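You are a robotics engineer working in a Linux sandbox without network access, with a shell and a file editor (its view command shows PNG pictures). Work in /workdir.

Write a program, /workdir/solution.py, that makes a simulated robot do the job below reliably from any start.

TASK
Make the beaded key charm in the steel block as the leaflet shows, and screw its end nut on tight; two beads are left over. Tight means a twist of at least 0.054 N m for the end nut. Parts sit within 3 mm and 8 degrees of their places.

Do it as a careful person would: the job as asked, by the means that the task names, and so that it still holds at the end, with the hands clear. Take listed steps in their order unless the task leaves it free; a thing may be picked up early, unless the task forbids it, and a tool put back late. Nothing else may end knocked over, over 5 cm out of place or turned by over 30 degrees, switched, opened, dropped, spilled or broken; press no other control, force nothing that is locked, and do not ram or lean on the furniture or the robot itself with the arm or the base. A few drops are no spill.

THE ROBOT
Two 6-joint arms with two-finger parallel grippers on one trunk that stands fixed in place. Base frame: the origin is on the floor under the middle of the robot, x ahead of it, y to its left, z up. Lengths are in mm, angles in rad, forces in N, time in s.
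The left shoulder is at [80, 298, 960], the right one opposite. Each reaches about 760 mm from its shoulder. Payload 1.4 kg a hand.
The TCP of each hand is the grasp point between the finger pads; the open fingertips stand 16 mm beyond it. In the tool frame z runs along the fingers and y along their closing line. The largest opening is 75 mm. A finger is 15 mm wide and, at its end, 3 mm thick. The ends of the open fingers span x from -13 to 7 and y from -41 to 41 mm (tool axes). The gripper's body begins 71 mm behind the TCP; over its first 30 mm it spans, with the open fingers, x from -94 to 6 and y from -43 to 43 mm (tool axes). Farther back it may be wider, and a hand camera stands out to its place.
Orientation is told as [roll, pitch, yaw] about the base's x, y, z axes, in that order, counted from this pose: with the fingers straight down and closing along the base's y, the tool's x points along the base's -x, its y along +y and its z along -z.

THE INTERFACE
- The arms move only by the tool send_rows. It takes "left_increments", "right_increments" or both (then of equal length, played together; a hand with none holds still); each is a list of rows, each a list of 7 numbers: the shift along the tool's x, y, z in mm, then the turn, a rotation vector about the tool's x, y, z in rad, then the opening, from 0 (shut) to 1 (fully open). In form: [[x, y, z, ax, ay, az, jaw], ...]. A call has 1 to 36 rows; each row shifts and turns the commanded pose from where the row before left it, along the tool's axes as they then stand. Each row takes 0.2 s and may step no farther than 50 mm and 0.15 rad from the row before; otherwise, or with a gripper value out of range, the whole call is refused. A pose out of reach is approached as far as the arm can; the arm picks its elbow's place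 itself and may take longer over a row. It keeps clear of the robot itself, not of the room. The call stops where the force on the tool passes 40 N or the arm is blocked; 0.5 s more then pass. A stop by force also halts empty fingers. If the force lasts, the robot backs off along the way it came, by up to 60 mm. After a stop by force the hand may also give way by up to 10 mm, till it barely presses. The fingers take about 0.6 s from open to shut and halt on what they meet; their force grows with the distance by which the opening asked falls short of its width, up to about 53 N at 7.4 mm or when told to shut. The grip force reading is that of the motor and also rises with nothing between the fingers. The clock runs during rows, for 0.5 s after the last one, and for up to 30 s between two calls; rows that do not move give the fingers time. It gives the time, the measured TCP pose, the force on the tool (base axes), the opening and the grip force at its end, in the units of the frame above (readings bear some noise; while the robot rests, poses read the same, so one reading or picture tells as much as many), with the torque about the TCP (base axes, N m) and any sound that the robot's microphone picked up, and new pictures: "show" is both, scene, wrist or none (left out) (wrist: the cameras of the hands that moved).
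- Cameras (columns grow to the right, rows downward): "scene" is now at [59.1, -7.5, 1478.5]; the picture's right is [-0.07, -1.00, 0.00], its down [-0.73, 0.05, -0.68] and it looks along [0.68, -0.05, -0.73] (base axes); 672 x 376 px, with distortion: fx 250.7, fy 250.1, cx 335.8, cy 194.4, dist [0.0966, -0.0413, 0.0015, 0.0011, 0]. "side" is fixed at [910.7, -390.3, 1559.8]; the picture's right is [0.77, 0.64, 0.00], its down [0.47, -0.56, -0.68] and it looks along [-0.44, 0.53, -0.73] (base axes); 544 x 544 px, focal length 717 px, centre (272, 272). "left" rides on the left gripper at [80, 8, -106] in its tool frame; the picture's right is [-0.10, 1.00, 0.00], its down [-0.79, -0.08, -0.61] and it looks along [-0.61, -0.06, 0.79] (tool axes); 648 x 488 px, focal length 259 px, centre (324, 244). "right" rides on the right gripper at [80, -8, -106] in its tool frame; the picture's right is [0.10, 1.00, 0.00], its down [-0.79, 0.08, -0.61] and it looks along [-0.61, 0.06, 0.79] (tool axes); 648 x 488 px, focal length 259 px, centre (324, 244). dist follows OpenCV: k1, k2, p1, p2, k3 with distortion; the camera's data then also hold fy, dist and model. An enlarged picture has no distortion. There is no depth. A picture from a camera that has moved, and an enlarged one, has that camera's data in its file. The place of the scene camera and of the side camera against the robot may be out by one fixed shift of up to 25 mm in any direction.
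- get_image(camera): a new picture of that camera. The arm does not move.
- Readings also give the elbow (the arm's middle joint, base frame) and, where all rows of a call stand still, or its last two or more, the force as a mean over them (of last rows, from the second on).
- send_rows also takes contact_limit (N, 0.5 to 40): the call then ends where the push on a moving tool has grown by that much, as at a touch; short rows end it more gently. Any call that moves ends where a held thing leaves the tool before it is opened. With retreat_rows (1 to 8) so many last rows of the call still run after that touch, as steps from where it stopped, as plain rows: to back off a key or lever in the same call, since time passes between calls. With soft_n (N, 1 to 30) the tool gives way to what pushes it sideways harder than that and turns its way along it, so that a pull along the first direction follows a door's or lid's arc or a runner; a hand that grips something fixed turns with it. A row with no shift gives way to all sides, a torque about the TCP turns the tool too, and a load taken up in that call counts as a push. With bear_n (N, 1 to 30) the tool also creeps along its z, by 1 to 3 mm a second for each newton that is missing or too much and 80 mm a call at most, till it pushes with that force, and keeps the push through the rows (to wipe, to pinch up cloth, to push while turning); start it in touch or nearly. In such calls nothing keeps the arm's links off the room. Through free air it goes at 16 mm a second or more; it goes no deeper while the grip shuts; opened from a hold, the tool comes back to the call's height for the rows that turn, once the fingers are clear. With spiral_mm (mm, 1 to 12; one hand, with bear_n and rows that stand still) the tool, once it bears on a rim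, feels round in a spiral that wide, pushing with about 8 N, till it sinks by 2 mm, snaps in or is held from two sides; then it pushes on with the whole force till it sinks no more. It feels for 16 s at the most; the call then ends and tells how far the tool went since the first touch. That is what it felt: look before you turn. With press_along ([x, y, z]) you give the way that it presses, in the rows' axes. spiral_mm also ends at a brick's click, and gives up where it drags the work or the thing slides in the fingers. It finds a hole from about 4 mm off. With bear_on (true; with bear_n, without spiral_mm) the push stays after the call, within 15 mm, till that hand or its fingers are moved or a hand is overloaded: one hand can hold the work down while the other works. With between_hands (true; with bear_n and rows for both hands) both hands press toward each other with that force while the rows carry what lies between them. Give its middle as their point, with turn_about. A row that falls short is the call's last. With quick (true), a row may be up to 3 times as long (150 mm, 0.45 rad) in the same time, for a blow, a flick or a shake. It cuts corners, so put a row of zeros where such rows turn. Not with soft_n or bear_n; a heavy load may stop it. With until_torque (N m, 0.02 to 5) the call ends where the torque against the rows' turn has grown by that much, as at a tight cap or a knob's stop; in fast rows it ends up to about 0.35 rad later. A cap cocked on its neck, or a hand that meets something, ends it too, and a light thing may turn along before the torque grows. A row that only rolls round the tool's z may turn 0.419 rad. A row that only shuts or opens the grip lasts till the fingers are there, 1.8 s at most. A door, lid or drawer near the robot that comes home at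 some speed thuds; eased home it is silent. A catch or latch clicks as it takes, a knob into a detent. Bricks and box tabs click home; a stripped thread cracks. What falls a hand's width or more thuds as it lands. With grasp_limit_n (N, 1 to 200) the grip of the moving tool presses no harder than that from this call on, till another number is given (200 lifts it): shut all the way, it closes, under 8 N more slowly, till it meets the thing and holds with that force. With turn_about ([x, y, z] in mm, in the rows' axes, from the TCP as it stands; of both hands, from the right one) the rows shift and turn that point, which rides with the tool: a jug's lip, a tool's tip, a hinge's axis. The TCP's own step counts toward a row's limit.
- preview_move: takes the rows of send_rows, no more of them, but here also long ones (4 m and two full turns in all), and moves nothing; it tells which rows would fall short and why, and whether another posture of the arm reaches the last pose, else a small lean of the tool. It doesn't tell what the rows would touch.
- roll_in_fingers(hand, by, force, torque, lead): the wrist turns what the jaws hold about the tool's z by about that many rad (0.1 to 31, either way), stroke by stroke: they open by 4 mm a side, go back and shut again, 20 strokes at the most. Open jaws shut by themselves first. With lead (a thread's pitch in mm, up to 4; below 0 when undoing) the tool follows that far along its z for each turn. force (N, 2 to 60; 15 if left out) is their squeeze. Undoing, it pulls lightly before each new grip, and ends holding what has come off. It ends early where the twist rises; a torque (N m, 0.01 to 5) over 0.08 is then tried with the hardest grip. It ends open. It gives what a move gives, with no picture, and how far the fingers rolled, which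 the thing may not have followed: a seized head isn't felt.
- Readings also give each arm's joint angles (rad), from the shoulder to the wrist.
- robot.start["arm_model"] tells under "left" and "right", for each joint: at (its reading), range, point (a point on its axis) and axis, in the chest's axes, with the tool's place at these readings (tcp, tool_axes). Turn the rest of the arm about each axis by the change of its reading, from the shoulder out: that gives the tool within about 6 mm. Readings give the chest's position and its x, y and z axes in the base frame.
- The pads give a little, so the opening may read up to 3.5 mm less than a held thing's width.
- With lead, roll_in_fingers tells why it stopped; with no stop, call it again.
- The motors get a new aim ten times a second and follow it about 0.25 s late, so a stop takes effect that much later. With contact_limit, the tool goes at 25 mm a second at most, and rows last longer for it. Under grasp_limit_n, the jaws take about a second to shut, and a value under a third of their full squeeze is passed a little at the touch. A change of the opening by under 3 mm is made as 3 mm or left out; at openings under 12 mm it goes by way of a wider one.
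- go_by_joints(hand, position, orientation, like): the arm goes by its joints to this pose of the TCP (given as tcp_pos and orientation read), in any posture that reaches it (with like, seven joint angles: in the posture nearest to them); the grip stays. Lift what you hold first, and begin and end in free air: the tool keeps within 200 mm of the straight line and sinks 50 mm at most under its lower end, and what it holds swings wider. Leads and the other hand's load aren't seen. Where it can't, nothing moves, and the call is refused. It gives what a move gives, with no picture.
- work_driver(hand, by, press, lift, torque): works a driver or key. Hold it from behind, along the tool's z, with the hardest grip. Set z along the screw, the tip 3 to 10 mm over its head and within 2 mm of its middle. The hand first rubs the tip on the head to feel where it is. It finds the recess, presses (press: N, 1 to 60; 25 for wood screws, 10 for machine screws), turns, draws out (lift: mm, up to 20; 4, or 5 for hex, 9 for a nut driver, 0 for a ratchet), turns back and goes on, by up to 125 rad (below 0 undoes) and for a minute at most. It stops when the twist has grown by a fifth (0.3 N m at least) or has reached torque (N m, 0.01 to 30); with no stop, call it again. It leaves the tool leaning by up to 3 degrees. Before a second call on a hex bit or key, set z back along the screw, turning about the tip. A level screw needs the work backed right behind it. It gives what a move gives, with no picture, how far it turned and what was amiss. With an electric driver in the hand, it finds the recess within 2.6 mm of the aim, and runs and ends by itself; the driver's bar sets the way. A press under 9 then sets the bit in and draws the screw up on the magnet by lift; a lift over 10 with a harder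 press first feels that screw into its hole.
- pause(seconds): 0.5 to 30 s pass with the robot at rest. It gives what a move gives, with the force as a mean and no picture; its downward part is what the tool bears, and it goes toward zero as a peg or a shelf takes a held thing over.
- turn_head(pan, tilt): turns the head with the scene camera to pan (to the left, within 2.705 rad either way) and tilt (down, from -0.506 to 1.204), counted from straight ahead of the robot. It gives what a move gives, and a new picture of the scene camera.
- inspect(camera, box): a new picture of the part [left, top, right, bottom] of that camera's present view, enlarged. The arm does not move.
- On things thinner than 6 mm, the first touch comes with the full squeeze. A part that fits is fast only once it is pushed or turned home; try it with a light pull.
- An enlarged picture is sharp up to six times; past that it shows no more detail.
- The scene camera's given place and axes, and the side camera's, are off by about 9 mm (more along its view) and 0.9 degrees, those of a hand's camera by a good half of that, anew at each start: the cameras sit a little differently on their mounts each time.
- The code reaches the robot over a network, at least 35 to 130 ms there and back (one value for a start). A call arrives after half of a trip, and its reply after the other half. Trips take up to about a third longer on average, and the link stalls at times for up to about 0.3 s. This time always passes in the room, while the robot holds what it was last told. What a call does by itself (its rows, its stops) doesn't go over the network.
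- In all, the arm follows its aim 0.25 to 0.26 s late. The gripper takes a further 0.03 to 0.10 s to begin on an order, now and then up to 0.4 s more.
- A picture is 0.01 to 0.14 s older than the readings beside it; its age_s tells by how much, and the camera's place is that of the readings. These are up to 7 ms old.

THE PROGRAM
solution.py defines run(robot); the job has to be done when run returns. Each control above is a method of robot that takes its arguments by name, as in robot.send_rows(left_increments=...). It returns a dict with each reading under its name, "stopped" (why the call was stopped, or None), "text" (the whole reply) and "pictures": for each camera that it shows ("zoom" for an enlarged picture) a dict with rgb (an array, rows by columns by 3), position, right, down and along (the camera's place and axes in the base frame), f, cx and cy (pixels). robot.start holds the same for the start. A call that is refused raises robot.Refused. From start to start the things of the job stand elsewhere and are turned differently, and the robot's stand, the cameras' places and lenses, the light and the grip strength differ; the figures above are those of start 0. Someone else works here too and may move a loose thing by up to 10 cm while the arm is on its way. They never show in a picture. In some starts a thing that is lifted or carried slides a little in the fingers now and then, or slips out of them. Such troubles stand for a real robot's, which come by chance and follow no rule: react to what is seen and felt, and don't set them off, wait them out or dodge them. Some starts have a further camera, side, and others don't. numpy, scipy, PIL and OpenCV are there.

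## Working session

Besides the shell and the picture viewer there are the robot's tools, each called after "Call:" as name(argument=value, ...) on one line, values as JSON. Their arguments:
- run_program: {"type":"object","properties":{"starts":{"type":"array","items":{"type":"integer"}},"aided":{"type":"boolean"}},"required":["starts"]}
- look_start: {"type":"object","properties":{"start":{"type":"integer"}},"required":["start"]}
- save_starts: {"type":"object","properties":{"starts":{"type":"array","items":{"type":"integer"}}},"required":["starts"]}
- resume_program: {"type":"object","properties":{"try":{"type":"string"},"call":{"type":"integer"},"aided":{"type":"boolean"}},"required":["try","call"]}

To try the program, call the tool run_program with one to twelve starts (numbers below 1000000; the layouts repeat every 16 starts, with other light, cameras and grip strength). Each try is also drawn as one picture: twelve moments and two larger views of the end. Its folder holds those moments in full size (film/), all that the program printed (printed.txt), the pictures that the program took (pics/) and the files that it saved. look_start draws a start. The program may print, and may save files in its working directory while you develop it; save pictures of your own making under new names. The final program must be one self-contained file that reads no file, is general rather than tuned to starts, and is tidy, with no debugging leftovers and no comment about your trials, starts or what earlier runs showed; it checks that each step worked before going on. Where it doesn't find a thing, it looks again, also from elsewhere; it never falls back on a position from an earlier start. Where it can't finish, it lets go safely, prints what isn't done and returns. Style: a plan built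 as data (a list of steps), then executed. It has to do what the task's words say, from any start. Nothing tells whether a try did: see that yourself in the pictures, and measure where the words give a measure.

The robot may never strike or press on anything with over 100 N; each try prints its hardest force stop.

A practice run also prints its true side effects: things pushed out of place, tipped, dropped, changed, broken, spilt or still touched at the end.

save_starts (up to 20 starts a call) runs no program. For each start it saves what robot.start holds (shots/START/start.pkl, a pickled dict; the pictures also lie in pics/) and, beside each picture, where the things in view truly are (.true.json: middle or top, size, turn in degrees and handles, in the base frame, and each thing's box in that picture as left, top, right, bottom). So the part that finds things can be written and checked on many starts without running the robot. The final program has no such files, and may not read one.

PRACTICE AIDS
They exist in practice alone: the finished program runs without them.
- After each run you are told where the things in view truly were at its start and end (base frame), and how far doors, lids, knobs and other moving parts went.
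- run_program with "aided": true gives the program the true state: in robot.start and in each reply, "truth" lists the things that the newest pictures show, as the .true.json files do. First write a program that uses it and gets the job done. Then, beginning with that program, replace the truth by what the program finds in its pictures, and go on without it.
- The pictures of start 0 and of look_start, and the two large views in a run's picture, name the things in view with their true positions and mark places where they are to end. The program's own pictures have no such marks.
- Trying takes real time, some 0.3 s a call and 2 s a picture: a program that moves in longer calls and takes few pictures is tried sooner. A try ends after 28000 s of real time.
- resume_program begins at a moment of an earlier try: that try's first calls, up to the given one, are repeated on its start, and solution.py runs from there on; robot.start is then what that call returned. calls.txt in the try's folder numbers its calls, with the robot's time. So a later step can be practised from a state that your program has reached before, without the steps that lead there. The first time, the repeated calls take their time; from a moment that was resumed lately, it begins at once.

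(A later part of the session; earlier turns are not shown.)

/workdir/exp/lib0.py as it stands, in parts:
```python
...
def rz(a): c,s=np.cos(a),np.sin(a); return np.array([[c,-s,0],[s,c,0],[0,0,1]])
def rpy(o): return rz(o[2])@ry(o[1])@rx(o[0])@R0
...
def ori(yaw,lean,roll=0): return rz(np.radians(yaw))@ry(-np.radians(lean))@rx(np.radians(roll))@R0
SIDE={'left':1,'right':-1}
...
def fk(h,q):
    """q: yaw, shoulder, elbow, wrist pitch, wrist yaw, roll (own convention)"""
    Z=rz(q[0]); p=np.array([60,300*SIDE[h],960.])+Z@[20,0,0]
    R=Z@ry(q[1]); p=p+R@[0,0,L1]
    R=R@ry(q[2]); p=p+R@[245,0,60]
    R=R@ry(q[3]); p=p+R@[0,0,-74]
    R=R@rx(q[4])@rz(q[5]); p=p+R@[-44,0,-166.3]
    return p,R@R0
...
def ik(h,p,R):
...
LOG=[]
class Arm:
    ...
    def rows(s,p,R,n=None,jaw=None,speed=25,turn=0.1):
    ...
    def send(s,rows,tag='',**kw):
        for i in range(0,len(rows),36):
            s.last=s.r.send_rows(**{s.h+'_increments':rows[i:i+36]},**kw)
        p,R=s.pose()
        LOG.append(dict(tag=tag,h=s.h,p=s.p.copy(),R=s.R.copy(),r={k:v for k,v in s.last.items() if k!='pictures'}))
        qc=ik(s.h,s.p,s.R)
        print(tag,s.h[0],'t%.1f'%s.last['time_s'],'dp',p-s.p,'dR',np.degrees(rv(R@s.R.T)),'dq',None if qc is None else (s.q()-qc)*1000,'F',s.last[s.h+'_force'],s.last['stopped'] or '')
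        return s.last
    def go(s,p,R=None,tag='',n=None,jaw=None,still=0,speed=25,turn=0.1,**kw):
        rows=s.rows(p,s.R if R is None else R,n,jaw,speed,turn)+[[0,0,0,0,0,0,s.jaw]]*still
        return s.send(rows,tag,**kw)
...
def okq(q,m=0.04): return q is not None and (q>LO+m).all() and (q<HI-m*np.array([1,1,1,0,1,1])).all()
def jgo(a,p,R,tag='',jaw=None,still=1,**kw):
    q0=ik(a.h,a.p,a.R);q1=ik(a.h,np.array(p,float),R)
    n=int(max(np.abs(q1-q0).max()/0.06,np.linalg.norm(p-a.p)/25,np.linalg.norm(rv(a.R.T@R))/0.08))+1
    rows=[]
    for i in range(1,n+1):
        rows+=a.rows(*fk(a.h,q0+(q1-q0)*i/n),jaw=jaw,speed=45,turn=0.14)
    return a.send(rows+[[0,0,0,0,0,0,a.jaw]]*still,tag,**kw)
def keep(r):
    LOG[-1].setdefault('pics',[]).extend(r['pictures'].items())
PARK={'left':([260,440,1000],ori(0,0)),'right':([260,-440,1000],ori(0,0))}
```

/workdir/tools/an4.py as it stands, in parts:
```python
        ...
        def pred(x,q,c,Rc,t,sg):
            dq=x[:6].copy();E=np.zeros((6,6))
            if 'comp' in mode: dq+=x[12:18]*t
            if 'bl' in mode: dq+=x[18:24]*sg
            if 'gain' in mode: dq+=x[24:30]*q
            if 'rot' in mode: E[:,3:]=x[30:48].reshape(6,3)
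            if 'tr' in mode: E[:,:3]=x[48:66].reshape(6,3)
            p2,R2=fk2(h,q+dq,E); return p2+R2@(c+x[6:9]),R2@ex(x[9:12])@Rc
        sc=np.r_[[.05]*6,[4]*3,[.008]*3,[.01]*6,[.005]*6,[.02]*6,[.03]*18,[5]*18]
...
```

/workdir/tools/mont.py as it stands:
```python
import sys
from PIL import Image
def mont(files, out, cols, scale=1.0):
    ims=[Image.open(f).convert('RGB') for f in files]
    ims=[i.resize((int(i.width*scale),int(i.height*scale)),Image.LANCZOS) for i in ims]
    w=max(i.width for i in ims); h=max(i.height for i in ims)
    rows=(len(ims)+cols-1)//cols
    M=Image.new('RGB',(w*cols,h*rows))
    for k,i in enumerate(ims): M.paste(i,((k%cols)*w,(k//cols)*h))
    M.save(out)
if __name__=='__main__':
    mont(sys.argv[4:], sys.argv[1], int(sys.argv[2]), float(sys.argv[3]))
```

```bash
cd /workdir; sed -i "s/for mode in ('off',.*/for mode in ('off base','off comp base','off comp bl base','off comp bl base tilt'):/; s/            p2,R2=fk2/            if 'base' in mode: E[0,:3]=x[48:51]*4\n            if 'tilt' in mode: E[0,3:5]=x[30:32]\n            p2,R2=fk2/; s/        if mode in('off comp rot tr bl',).*/        print('    cam',x[6:9],np.degrees(x[9:12]),'comp',x[13:17]*1000,'bl',x[18:24]*1000,'base',x[48:51]*4,np.degrees(x[30:32]))/" tools/an4.py; python3 tools/an4.py
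```

```text
_start0 l 14 off base | pos [0.93 0.85 0.76] deg [0.16 0.25 0.11] off [-1.09 -0.38 -0.1   4.61  2.89 -4.26]
    cam [ 8.08 -2.77 -6.19] [-0.38  0.53  0.2 ] comp [ 0.  0. -0. -0.] bl [-0. -0.  0. -0.  0.  0.] base [16.07 -3.32 -3.05] [0. 0.]
_start0 l 14 off comp base | pos [0.96 0.8  0.66] deg [0.14 0.14 0.11] off [-1.05 -1.23 -0.81  4.83  2.94 -4.29]
    cam [ 8.06 -3.17 -5.62] [-0.36  0.43  0.21] comp [ 0.93  2.18  8.74 -1.22] bl [0. 0. 0. 0. 0. 0.] base [17.58 -3.65 -4.85] [-0. -0.]
_start0 l 14 off comp bl base | pos [0.89 0.76 0.5 ] deg [0.14 0.16 0.1 ] off [-1.03 -1.22 -1.08  4.79  2.95 -4.32]
    cam [ 8.13 -3.19 -5.88] [-0.34  0.42  0.21] comp [ 0.94  2.91 10.21 -2.01] bl [ 1.49  0.09 -1.81 -1.32  0.71  0.85] base [17.55 -4.   -5.12] [-0. -0.]
_start0 l 14 off comp bl base tilt | pos [0.83 0.64 0.42] deg [0.09 0.17 0.05] off [-1.05 -0.33 -0.36  4.7   2.47 -4.11]
    cam [ 8.07 -2.88 -5.93] [-0.29  0.42  0.2 ] comp [0.99 0.35 9.52 0.49] bl [ 2.3   0.68 -1.2  -0.81  1.12 -0.02] base [16.95 -3.05 -5.2 ] [ 0.34 -0.89]
_start0 r 19 off base | pos [0.93 1.15 1.4 ] deg [0.21 0.22 0.16] off [-0.39  0.19  0.05  3.64  0.18  1.22]
    cam [ 3.   -8.03 -5.05] [-0.24  0.41  0.21] comp [ 0.  0.  0. -0.] bl [ 0.  0. -0.  0.  0. -0.] base [12.07  0.32 -2.3 ] [ 0. -0.]
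_start0 r 19 off comp base | pos [0.92 1.17 1.36] deg [0.22 0.19 0.16] off [-0.35 -0.09  1.01  3.85  0.19  1.18]
    cam [ 3.2  -7.9  -4.82] [-0.21  0.36  0.21] comp [ 0.18 -3.71  7.79  2.74] bl [-0. -0. -0.  0.  0. -0.] base [12.95  0.32 -4.15] [-0. -0.]
_start0 r 19 off comp bl base | pos [0.97 1.05 1.14] deg [0.21 0.19 0.14] off [-0.32 -0.11  0.03  3.87  0.18  1.11]
    cam [ 3.31 -7.86 -4.84] [-0.23  0.38  0.2 ] comp [ 0.39 -0.6   4.16  5.64] bl [ 1.47  2.21  2.29  1.95 -2.38 -1.32] base [12.9  -0.03 -3.64] [ 0. -0.]
_start0 r 19 off comp bl base tilt | pos [0.93 0.98 0.85] deg [0.15 0.19 0.13] off [-0.29  0.62  0.69  3.84  0.59  0.93]
    cam [ 3.11 -7.87 -4.88] [-0.2   0.53  0.19] comp [ 0.33 -2.47  4.74  9.99] bl [ 1.81  1.28  1.11  1.56 -1.45 -0.39] base [13.68 -1.06 -4.47] [ 0.05 -0.97]
start16 l 14 off base | pos [1.3  1.2  1.23] deg [0.23 0.41 0.15] off [-1.18 -0.16 -0.75  4.99  2.79 -3.71]
    cam [ 5.06 -1.35 -0.54] [-0.    0.19  0.14] comp [ 0. -0.  0. -0.] bl [ 0. -0. -0. -0.  0. -0.] base [14.85 -3.32 -5.44] [ 0. -0.]
start16 l 14 off comp base | pos [1.34 1.04 1.1 ] deg [0.19 0.25 0.15] off [-1.17 -1.46 -0.43  5.66  2.84 -3.72]
    cam [ 5.26 -1.6   0.17] [-0.04  0.1   0.15] comp [ 1.37 -2.66 18.25 -6.09] bl [-0. -0.  0. -0. -0. -0.] base [ 16.87  -3.66 -10.33] [-0.  0.]
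start16 l 14 off comp bl base | pos [1.31 1.02 0.95] deg [0.18 0.27 0.14] off [-1.19 -1.45 -0.4   5.63  2.8  -3.71]
    cam [ 5.13 -1.55 -0.74] [-0.04  0.19  0.15] comp [ 1.51 -3.07 17.65 -2.58] bl [ 1.46  1.45 -0.15 -0.21 -1.69  0.98] base [ 16.52  -3.68 -11.11] [-0.  0.]
start16 l 14 off comp bl base tilt | pos [1.29 0.92 0.96] deg [0.17 0.25 0.15] off [-1.13 -1.09  0.45  5.61  2.29 -3.59]
    cam [ 4.99 -1.44 -0.99] [-0.02  0.15  0.15] comp [ 1.48 -5.89 16.16 -1.33] bl [ 2.79  1.65  0.33  0.43 -1.3   0.03] base [ 16.17  -2.97 -11.12] [ 0.47 -0.36]
start16 r 18 off base | pos [1.32 1.19 1.44] deg [0.21 0.28 0.15] off [-0.41  0.29 -0.45  4.19  0.09  0.71]
    cam [-0.35  3.72  1.04] [-0.19 -0.18 -0.15] comp [-0.  0.  0. -0.] bl [ 0. -0. -0.  0. -0. -0.] base [13.35  2.95 -5.32] [-0.  0.]
start16 r 18 off comp base | pos [1.29 1.23 1.41] deg [0.22 0.27 0.15] off [-0.36  0.11  0.41  4.31  0.09  0.66]
    cam [-0.21  3.85  1.03] [-0.18 -0.18 -0.15] comp [ 0.07 -3.2   5.62 -0.98] bl [-0.  0.  0.  0. -0. -0.] base [14.04  2.88 -6.75] [-0.  0.]
start16 r 18 off comp bl base | pos [1.28 1.22 1.36] deg [0.21 0.27 0.15] off [-0.36  0.14  0.12  4.27  0.09  0.67]
    cam [0.03 3.8  0.89] [-0.19 -0.18 -0.15] comp [ 0.1  -2.26  5.19  0.22] bl [ 1.87  0.92  1.02 -0.1  -0.27  0.17] base [13.96  2.97 -6.47] [-0. -0.]
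start16 r 18 off comp bl base tilt | pos [1.23 1.07 1.06] deg [0.15 0.27 0.1 ] off [-0.35  0.81  0.47  4.46  0.64  0.48]
    cam [0.14 3.81 0.82] [-0.18  0.05 -0.13] comp [ 0.13 -3.89  4.59  3.37] bl [ 2.73 -0.01 -0.48 -0.1  -0.65  1.34] base [14.93  1.68 -8.05] [-0.08 -1.02]
```

```bash
cd /workdir
df -h /workdir | tail -1
cat > exp/e3.py <<'EOF'
OFF={'left':(np.radians([-1.09,-.38,-.1,4.61,2.89,-4.26]),np.array([16,-3.3,-3.])),'right':(np.radians([-.39,.19,.05,3.64,.18,1.22]),np.array([12,.3,-2.3]))}
def toread(h,p,R):
    q=ik(h,p-OFF[h][1],R)
    if q is None: return None
    q=q-OFF[h][0]
    return fk(h,q) if okq(q) else None
def run(robot):
    import os
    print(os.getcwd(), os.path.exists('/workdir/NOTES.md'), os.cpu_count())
    T={}
    for t in robot.start['truth']: T[(t['name'],tuple(t['centre']))]=t
    A={h:Arm(robot,h) for h in SIDE}
    for h in A: jgo(A[h],np.array(PARK[h][0]),PARK[h][1],'park')
    by=[t['centre'][1] for t in T.values() if 'charm' in t['name']][0]+140
    for h in A:
        a=A[h]
        for t in T.values():
            c=np.array(t['centre'])
            if (c[1]>by)!=(h=='left') or 'board' in t['name'] or 'leaflet' in t['name'] or 'blue' in t['name'] or 'yellow' in t['name']: continue
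            if 'bead' in t['name'] and t['tilt']==0 and by!=68: continue
            az=np.degrees(np.arctan2(c[1]-300*SIDE[h],c[0]-60))
            for lean,back,up,da in ((10,20,70,0),(35,50,25,-15)):
                if 'charm' in t['name']: c=np.array([c[0],c[1],765 if lean==10 else 860]); back=70; up=60 if lean==10 else 10
                if 'block' in t['name']: c=np.array([c[0],c[1],768])
                yaw=az+da
                if 'block' in t['name'] or 'nut' in t['name']: yaw=0 if lean==10 else -20; back+=30
                p=c+rz(np.radians(yaw))@[-back,0,up]; R=ori(yaw,lean); pr=toread(h,p,R)
                bar=[np.array(t['centre']) for t in T.values() if 'charm' in t['name']][0]
                if pr is None or (np.hypot(*(p-bar)[:2])<68): continue
                hi=toread(h,np.array([p[0]-30,p[1],930]),R)
                if hi is None: continue
                jgo(a,*hi,'hi'); r=a.go(*pr,'close '+t['name'],still=2,show='wrist'); keep(r)
                d=R.T@(c-p)-[80,8*SIDE[h],-106]; s=SIDE[h]
                u=324+259*(d@[-.1*s,1,0])/(d@[-.61,-.06*s,.79]); v=244+259*(d@[-.79,-.08*s,-.61])/(d@[-.61,-.06*s,.79])
                v=max(v,42)
                keep(robot.inspect(camera=h,box=[int(u-54),int(v-41),int(u+54),int(v+41)])); LOG[-1]['truth']=t
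                a.go(*hi,'hi')
        jgo(a,np.array(PARK[h][0]),PARK[h][1],'park')
    pickle.dump(LOG,open('log.pkl','wb'))
_print=print
def print(*a):
    if a[0] in('hi','park') or str(a[0]).startswith('close'): return
    _print(*a)
EOF
cat exp/lib0.py exp/e3.py > solution.py
```

```text
/dev/vda        252G  1.8G   80G   3% /
```

Call:
run_program(starts=[0,3,6], aided=true)

```text
start 0: the program ran to its end; ended at 148 s after 76 calls; force stops 0; side effects: none; picture: runs/005_start0/film.png
truly, at the start (base frame, mm): charm bar middle [527.0, -72.0, 810.0], turned -90.0 degrees; brass spacer bead middle [572.0, 245.0, 745.0], turned -70.0 degrees; round birch bead middle [424.0, 258.0, 755.0], turned -161.0 degrees; teal faceted bead middle [459.0, -79.0, 754.0], turned 12.0 degrees; white disc bead middle [484.0, 171.0, 751.0], turned 65.0 degrees; round red bead middle [590.0, 339.0, 748.0], turned 45.0 degrees; walnut barrel bead middle [449.0, 294.0, 756.0], turned -85.0 degrees; brass spacer bead middle [504.0, -184.0, 751.0], turned -23.0 degrees; end nut middle [527.0, -29.0, 747.0], turned 108.0 degrees; bead board middle [484.0, 245.0, 743.0], turned -85.0 degrees; round blue bead middle [524.0, 196.0, 754.0], turned -85.0 degrees; slotted steel block middle [512.0, 68.0, 754.0], turned -90.0 degrees; yellow faceted bead middle [462.0, -114.0, 753.0], turned -90.0 degrees; bar board middle [492.0, -112.0, 748.0], turned -90.0 degrees
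truly, at the end (base frame, mm): charm bar middle [527.0, -72.0, 810.0], turned -90.0 degrees; brass spacer bead middle [572.0, 245.0, 745.0], turned -70.0 degrees; round birch bead middle [424.0, 258.0, 755.0], turned -161.0 degrees; teal faceted bead middle [459.0, -79.0, 754.0], turned 12.0 degrees; white disc bead middle [484.0, 171.0, 751.0], turned 65.0 degrees; round red bead middle [590.0, 339.0, 748.0], turned 45.0 degrees; walnut barrel bead middle [449.0, 294.0, 756.0], turned -85.0 degrees; brass spacer bead middle [504.0, -184.0, 751.0], turned -23.0 degrees; end nut middle [527.0, -29.0, 747.0], turned 108.0 degrees; bead board middle [484.0, 245.0, 743.0], turned -85.0 degrees; round blue bead middle [524.0, 196.0, 754.0], turned -85.0 degrees; yellow faceted bead middle [462.0, -114.0, 753.0], turned -90.0 degrees
/workdir/runs/005_start0 True 2

start 3: the program ran to its end; ended at 78 s after 40 calls; force stops 0; side effects: none; picture: runs/005_start3/film.png
truly, at the start (base frame, mm): charm bar middle [477.0, -172.0, 810.0], turned -90.0 degrees; brass spacer bead middle [467.0, 157.0, 751.0], turned -163.0 degrees; round birch bead middle [362.0, 172.0, 749.0], turned 108.0 degrees; teal faceted bead middle [361.0, -179.0, 748.0], turned 47.0 degrees; white disc bead middle [400.0, 66.0, 749.0], turned -178.0 degrees; round red bead middle [529.0, 234.0, 748.0], turned -146.0 degrees; walnut barrel bead middle [393.0, 246.0, 748.0], turned -178.0 degrees; brass spacer bead middle [378.0, -258.0, 751.0], turned 113.0 degrees; end nut middle [472.0, -311.0, 747.0], turned -70.0 degrees; yellow faceted bead middle [412.0, -214.0, 753.0], turned -90.0 degrees; bar board middle [442.0, -212.0, 748.0], turned -90.0 degrees;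 slotted steel block middle [462.0, -32.0, 754.0], turned -90.0 degrees; round blue bead middle [478.0, 96.0, 754.0], turned -90.0 degrees; bead board middle [442.0, 148.0, 743.0], turned -90.0 degrees; leaflet middle [664.0, -58.0, 873.0], turned -85.0 degrees
truly, at the end (base frame, mm): charm bar middle [477.0, -172.0, 810.0], turned -90.0 degrees; brass spacer bead middle [467.0, 157.0, 751.0], turned -163.0 degrees; round birch bead middle [362.0, 172.0, 749.0], turned 108.0 degrees; teal faceted bead middle [361.0, -179.0, 748.0], turned 47.0 degrees; white disc bead middle [400.0, 66.0, 749.0], turned -178.0 degrees; round red bead middle [529.0, 234.0, 748.0], turned -146.0 degrees; walnut barrel bead middle [393.0, 246.0, 748.0], turned -178.0 degrees; brass spacer bead middle [378.0, -258.0, 751.0], turned 113.0 degrees; end nut middle [472.0, -311.0, 747.0], turned -70.0 degrees; yellow faceted bead middle [412.0, -214.0, 753.0], turned -90.0 degrees; bar board middle [442.0, -212.0, 748.0], turned -90.0 degrees; bead board middle [442.0, 148.0, 743.0], turned -90.0 degrees
/workdir/runs/005_start3 True 2

start 6: the program ran to its end; ended at 84 s after 44 calls; force stops 0; side effects: none; picture: runs/005_start6/film.png
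truly, at the start (base frame, mm): charm bar middle [541.0, -113.0, 810.0], turned -88.0 degrees; brass spacer bead middle [451.0, 202.0, 751.0], turned -79.0 degrees; round birch bead middle [417.0, 188.0, 755.0], turned -74.0 degrees; teal faceted bead middle [475.0, -70.0, 750.0], turned 116.0 degrees; white disc bead middle [423.0, 118.0, 751.0], turned -18.0 degrees; round red bead middle [616.0, 262.0, 748.0], turned -9.0 degrees; walnut barrel bead middle [418.0, 254.0, 756.0], turned -31.0 degrees; brass spacer bead middle [444.0, -234.0, 748.0], turned -58.0 degrees; end nut middle [547.0, -43.0, 747.0], turned 145.0 degrees; bead board middle [445.0, 197.0, 743.0], turned -74.0 degrees; round blue bead middle [494.0, 156.0, 754.0], turned -74.0 degrees; slotted steel block middle [512.0, 18.0, 754.0], turned -90.0 degrees; yellow faceted bead middle [477.0, -157.0, 753.0], turned -88.0 degrees; bar board middle [507.0, -154.0, 748.0], turned -88.0 degrees
truly, at the end (base frame, mm): charm bar middle [541.0, -113.0, 810.0], turned -88.0 degrees; brass spacer bead middle [451.0, 202.0, 751.0], turned -79.0 degrees; round birch bead middle [417.0, 188.0, 755.0], turned -74.0 degrees; teal faceted bead middle [475.0, -70.0, 750.0], turned 116.0 degrees; white disc bead middle [423.0, 118.0, 751.0], turned -18.0 degrees; round red bead middle [616.0, 262.0, 748.0], turned -9.0 degrees; walnut barrel bead middle [418.0, 254.0, 756.0], turned -31.0 degrees; brass spacer bead middle [444.0, -234.0, 748.0], turned -58.0 degrees; end nut middle [547.0, -43.0, 747.0], turned 145.0 degrees; bead board middle [445.0, 197.0, 743.0], turned -74.0 degrees; yellow faceted bead middle [477.0, -157.0, 753.0], turned -88.0 degrees; round blue bead middle [494.0, 156.0,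 754.0], turned -74.0 degrees
/workdir/runs/005_start6 True 2
```

```bash
cd /workdir; ls runs/005_start0/pics/*zoom.png | wc -l; python3 tools/mont.py view/a.png 5 0.62 runs/005_start0/pics/*zoom.png; python3 tools/mont.py view/b.png 5 0.62 runs/005_start3/pics/*zoom.png runs/005_start6/pics/*zoom.png
```

```text
18
```

View /workdir/view/a.png

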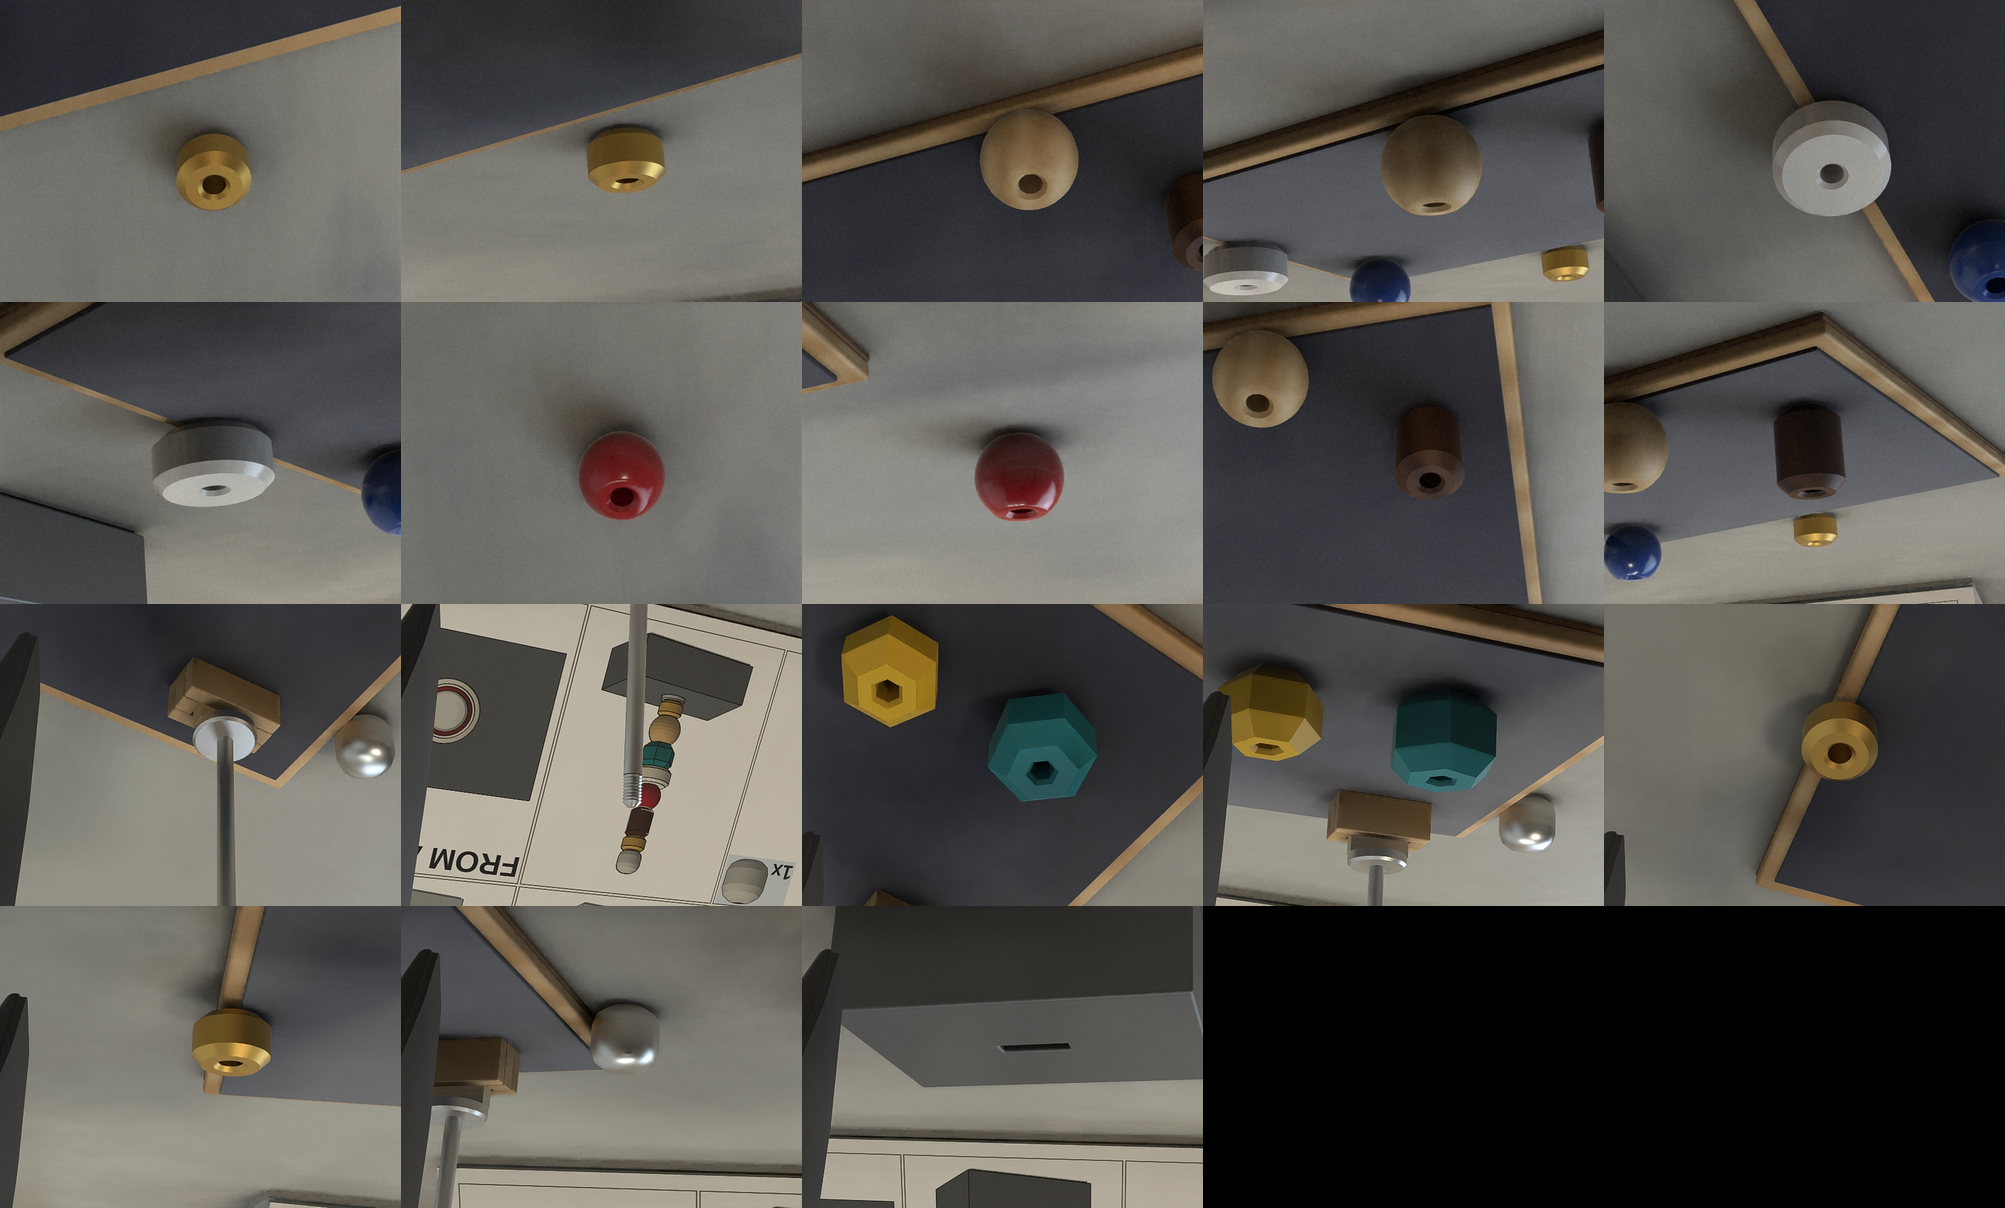

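View /workdir/view/b.png

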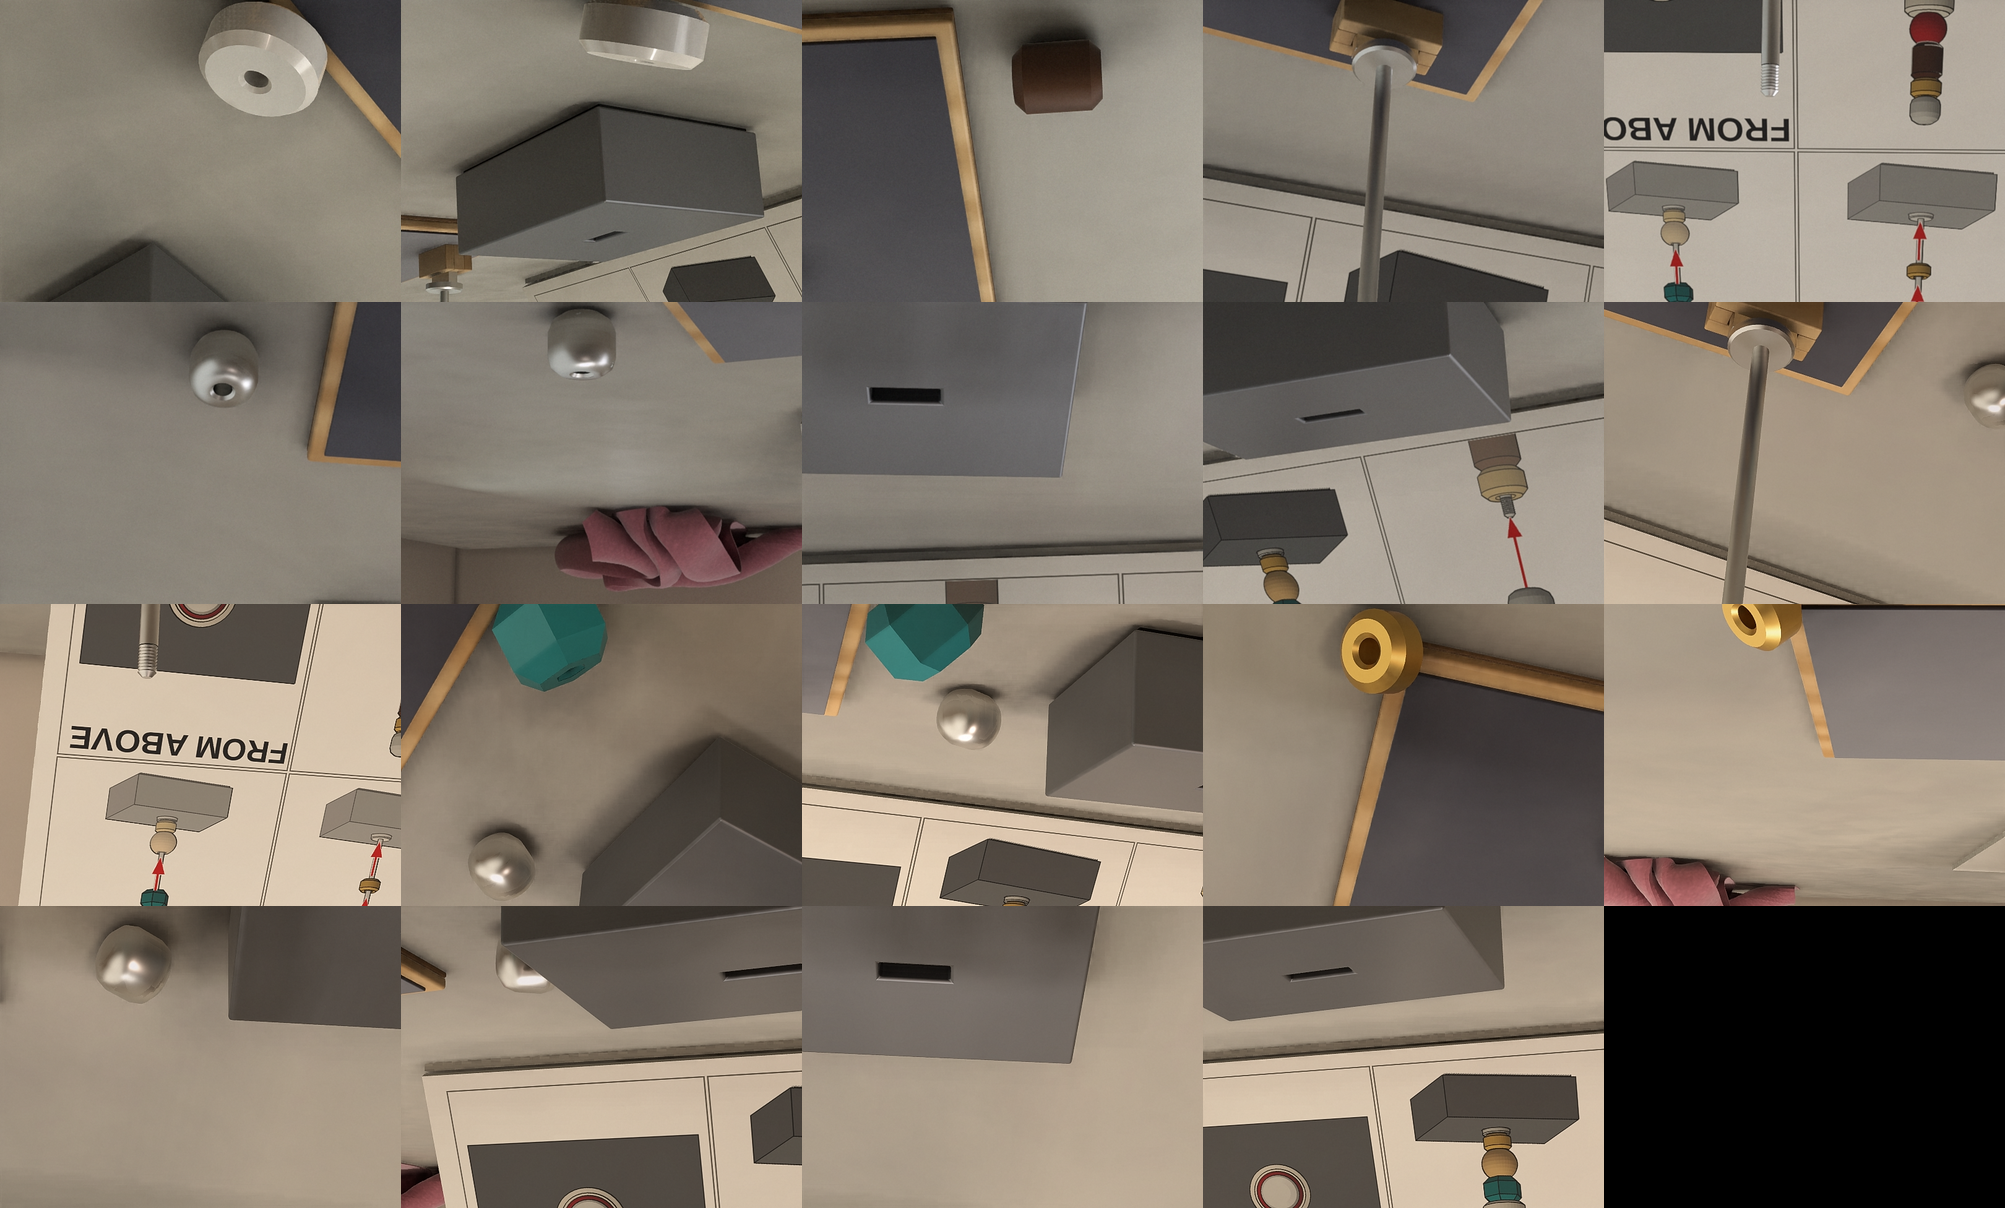

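```bash
cd /workdir; cat > exp/e4.py <<'EOF'
def run(robot):
    L=Arm(robot,'left'); p0=np.array([500,68,905.]); R=ori(-27,35)
    jgo(L,p0,R,'arrive',still=0)
    for i in range(10):
        L.last=robot.pause(seconds=0.5 if i<6 else 3); LOG.append(dict(tag='pause',h='left',p=L.p,R=L.R,r=L.last))
    for n in (1,3,8):
        for i in range(4):
            L.send(L.rows(p0+[0,0,10],R,n=1)+L.rows(p0,R,n=n),f'cycle{n}')
    for step,n in ((2,1),(4,2),(12,6),(12,12)):
      for rep in range(2):
        L.send(L.rows(p0+[0,0,10],R,n=1)+L.rows(p0,R,n=3),'top')
        for i in range(1,12//step+1): L.go(p0-[0,0,step*i],n=n,tag=f'down{step}/{n}')
    # decaying dither in joint space
    q0=ik('left',p0,R)
    for rep in range(6):
        q1=q0+np.random.default_rng(rep).normal(0,.004,6); rows=[]
        for a in (.02,-.016,.012,-.009,.006,-.003,0): rows+=L.rows(*fk('left',q1+a*np.array([.5,.8,-1,1,.8,.8])),n=1)
        L.send(rows,'dither')
    # single joint steps
    for j in range(6):
        q=ik('left',L.p,L.R)
        for i in range(8):
            q[j]+=.002; L.send(L.rows(*fk('left',q),n=1),f'j{j}')
    pickle.dump(LOG,open('log.pkl','wb'))
def print(*a): pass
EOF
cat exp/lib0.py exp/e4.py > solution.py
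```

```text
(no output)
```

Call:
run_program(starts=[0])

```text
start 0: the program ran to its end; ended at 129 s after 107 calls; force stops 0; side effects: none; picture: runs/006_start0/film.png
truly, at the start (base frame, mm): charm bar middle [527.0, -72.0, 810.0], turned -90.0 degrees; brass spacer bead middle [572.0, 245.0, 745.0], turned -70.0 degrees; round birch bead middle [424.0, 258.0, 755.0], turned -161.0 degrees; teal faceted bead middle [459.0, -79.0, 754.0], turned 12.0 degrees; white disc bead middle [484.0, 171.0, 751.0], turned 65.0 degrees; round red bead middle [590.0, 339.0, 748.0], turned 45.0 degrees; walnut barrel bead middle [449.0, 294.0, 756.0], turned -85.0 degrees; brass spacer bead middle [504.0, -184.0, 751.0], turned -23.0 degrees; end nut middle [527.0, -29.0, 747.0], turned 108.0 degrees; bead board middle [484.0, 245.0, 743.0], turned -85.0 degrees; round blue bead middle [524.0, 196.0, 754.0], turned -85.0 degrees; slotted steel block middle [512.0, 68.0, 754.0], turned -90.0 degrees; yellow faceted bead middle [462.0, -114.0, 753.0], turned -90.0 degrees; bar board middle [492.0, -112.0, 748.0], turned -90.0 degrees
truly, at the end (base frame, mm): charm bar middle [527.0, -72.0, 810.0], turned -90.0 degrees; brass spacer bead middle [572.0, 245.0, 745.0], turned -70.0 degrees; round birch bead middle [424.0, 258.0, 755.0], turned -161.0 degrees; teal faceted bead middle [459.0, -79.0, 754.0], turned 12.0 degrees; white disc bead middle [484.0, 171.0, 751.0], turned 65.0 degrees; round red bead middle [590.0, 339.0, 748.0], turned 45.0 degrees; walnut barrel bead middle [449.0, 294.0, 756.0], turned -85.0 degrees; brass spacer bead middle [504.0, -184.0, 751.0], turned -23.0 degrees; end nut middle [527.0, -29.0, 747.0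], turned 108.0 degrees; slotted steel block middle [512.0, 68.0, 754.0], turned -90.0 degrees; round blue bead middle [524.0, 196.0, 754.0], turned -85.0 degrees; bead board middle [484.0, 245.0, 743.0], turned -85.0 degrees; yellow faceted bead middle [462.0, -114.0, 753.0], turned -90.0 degrees; bar board middle [492.0, -112.0, 748.0], turned -90.0 degrees; leaflet middle [811.0, 38.0, 873.0], turned -100.0 degrees
```

```bash
cd /workdir; python3 - <<'EOF'
exec(open('exp/lib0.py').read())
np.set_printoptions(precision=1)
L=pickle.load(open('runs/006_start0/log.pkl','rb'))
Z=rz(np.radians(-27)); row=[];last=None
for e in L:
    p=np.array(e['r']['left_tcp_pos']);q=ik('left',p,rpy(e['r']['left_orientation'])); dq=(q-ik('left',e['p'],e['R']))*1000
    if e['tag']!=last: print('\n'+e['tag'],end=' ')
    last=e['tag']
    if last[0]=='j': print('%.1f'%dq[int(last[1])],end=' ')
    elif last in('pause','dither','arrive'): print(Z.T@(p-e['p']),dq.round().astype(int))
    else: print(Z.T@(p-e['p']),end='')
EOF
```

```text
arrive [-0.5  1.9  2.3] [ 2 -9  8 -6  6  5]

pause [-0.6  2.1  2.6] [  3 -10   8  -5   3   4]
[-0.7  2.   2.5] [  3 -10   9  -5   3   4]
[-0.7  2.   2.5] [  3 -10   9  -5   3   4]
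[-0.6  1.9  2.5] [  3 -10   8  -5   3   4]
[-0.6  1.9  2.5] [  3 -10   8  -5   3   4]
[-0.6  1.9  2.5] [  3 -10   8  -5   3   4]
[-0.6  1.9  2.4] [  3 -10   9  -6   3   4]
[-0.6  1.8  2.3] [  3 -10   9  -6   3   4]
[-0.6  1.8  2.2] [  3 -10   9  -6   3   4]
[-0.6  1.7  2.2] [  3 -10   9  -6   3   4]

cycle1 [-0.3  1.7  2.8][-0.2  2.3  3.2][0.3 2.3 3.6][1.6 1.  4.2]
cycle3 [0.9 2.  3.8][-0.2  1.6  2.3][0.5 0.7 3.8][0.6 1.2 3.2]
cycle8 [0.4 0.9 2.8][-1.   0.6  2.2][-1.1  0.7  1.8][0.  0.1 2.9]
top [-0.3  1.5  2.4]
down2/1 [0.1 0.5 4.2][-0.6  1.8  4.4][-1.2  0.3  3.9][-0.9  0.4  5.4][-0.5  0.1  5.8][-0.6  1.   6. ]
top [0.2 1.6 2.3]
down2/1 [-0.9  1.1  1.2][-0.5  0.2  3.6][0.5 1.3 5.4][0.8 1.3 6.3][0.1 1.3 5.3][0.4 0.8 5.6]
top [0.3 0.7 2.5]
down4/2 [0.9 0.5 4.9][0.5 2.1 6.2][0.7 0.7 6.1]
top [-1.2  0.4  0. ]
down4/2 [-0.4  0.3  2. ][-0.3  0.4  4.2][0.6 0.2 6.4]
top [-1.1 -0.   1.6]
down12/6 [0.1 0.6 7.2]
top [-0.6  0.   1.9]
down12/6 [0.6 1.  8.2]
top [-0.5  1.8  3.2]
down12/12 [-1.3  0.7  6.9]
top [0.5 0.7 5. ]
down12/12 [-1.4  1.   6.5]
dither [-0.5  0.4  2.4] [ 1 -2 -7 12  2  4]
[-0.6 -0.5  4.4] [ -2 -10  -1   6   3   1]
[-1.7 -0.1  4.7] [ -1 -10  -5  16   3   2]
[-0.2  0.5  3.1] [ 2 -5 -5  8 -2  1]
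[-1.4 -0.2  4.9] [  0 -13   1   8   0   3]
[-1.1  0.7  3.9] [ 1 -7 -6 14 -1 -2]

j0 -0.3 0.7 -0.7 -1.9 -4.1 -3.9 -4.3 -4.5 
j1 -9.8 -11.6 -12.9 -12.4 -13.5 -16.0 -18.2 -15.0 
j2 -1.2 0.0 2.2 -0.8 -3.0 -4.0 5.3 6.2 
j3 -1.1 5.6 5.6 3.5 0.7 -0.3 -2.6 4.4 
j4 -4.3 -5.0 -0.7 -4.9 -6.9 -4.1 -4.6 -1.1 
j5 1.5 4.2 2.2 0.2 -0.6 0.9 -1.1 -3.1 
```

```bash
cd /workdir
cat > exp/e5.py <<'EOF'
def zoom(robot,cam,pic,P,w):
    X=np.array([pic['right'],pic['down'],pic['along']])@(np.array(P)-pic['position']); x=X[:2]/X[2]
    if 'dist' in pic: r=x@x; x=x*(1+pic['dist'][0]*r+pic['dist'][1]*r*r)
    H,W=pic['rgb'].shape[:2]; h=w*H/W; u=np.clip(x[0]*pic['f']+pic['cx'],w/2,W-w/2); v=np.clip(x[1]*pic['f']+pic['cy'],h/2,H-h/2)
    return robot.inspect(camera=cam,box=[int(u-w/2),int(v-h/2),int(u-w/2)+w,int(v-h/2)+int(h)])
def run(robot):
    A={h:Arm(robot,h) for h in SIDE}
    for h in A: jgo(A[h],np.array([230,480*SIDE[h],980]),ori(0,0),'park')
    r=robot.turn_head(pan=0,tilt=1.0); keep(r); pic=r['pictures']['scene']
    for x in (590,385):
        for y in (350,30,-290): keep(zoom(robot,'scene',pic,[x,y,745],160))
    keep(zoom(robot,'scene',pic,[760,30,870],180))
    for h in A:
        keep(robot.inspect(camera=h,box=[240,170,430,280]))
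        A[h].go(A[h].p,jaw=0,still=4,tag='shut'); keep(robot.inspect(camera=h,box=[280,180,390,262]))
    if abs(robot.start['left_tcp_pos'][0]-355.9)<1:
        L,Rr=A['left'],A['right']
        jgo(Rr,np.array([330,-130,960.]),ori(90,75),'obs',jaw=1)
        for yaw,lean,jaw in ((0,0,1),(-90,0,1),(-90,0,.3),(80,0,.3),(-90,80,1)):
            jgo(L,np.array([340,130,900.]) if lean==0 else np.array([400,40,960.]),ori(yaw,lean),'show',jaw=jaw,still=3)
            r=robot.get_image(camera='right'); keep(r)
            keep(zoom(robot,'scene',pic,L.p+L.R@[-10,0,-80],170))
            if lean==0:
                jgo(Rr,np.array([330,-130,1040.]),ori(90,55),'obs'); keep(robot.get_image(camera='right'))
                keep(zoom(robot,'right',LOG[-1]['pics'][-1][1],L.p+L.R@[-10,0,-60],260))
                jgo(Rr,np.array([330,-130,960.]),ori(90,75),'obs')
    pickle.dump(LOG,open('log.pkl','wb'))
def print(*a): pass
EOF
cat exp/lib0.py exp/e5.py > solution.py
```

```text
(no output)
```

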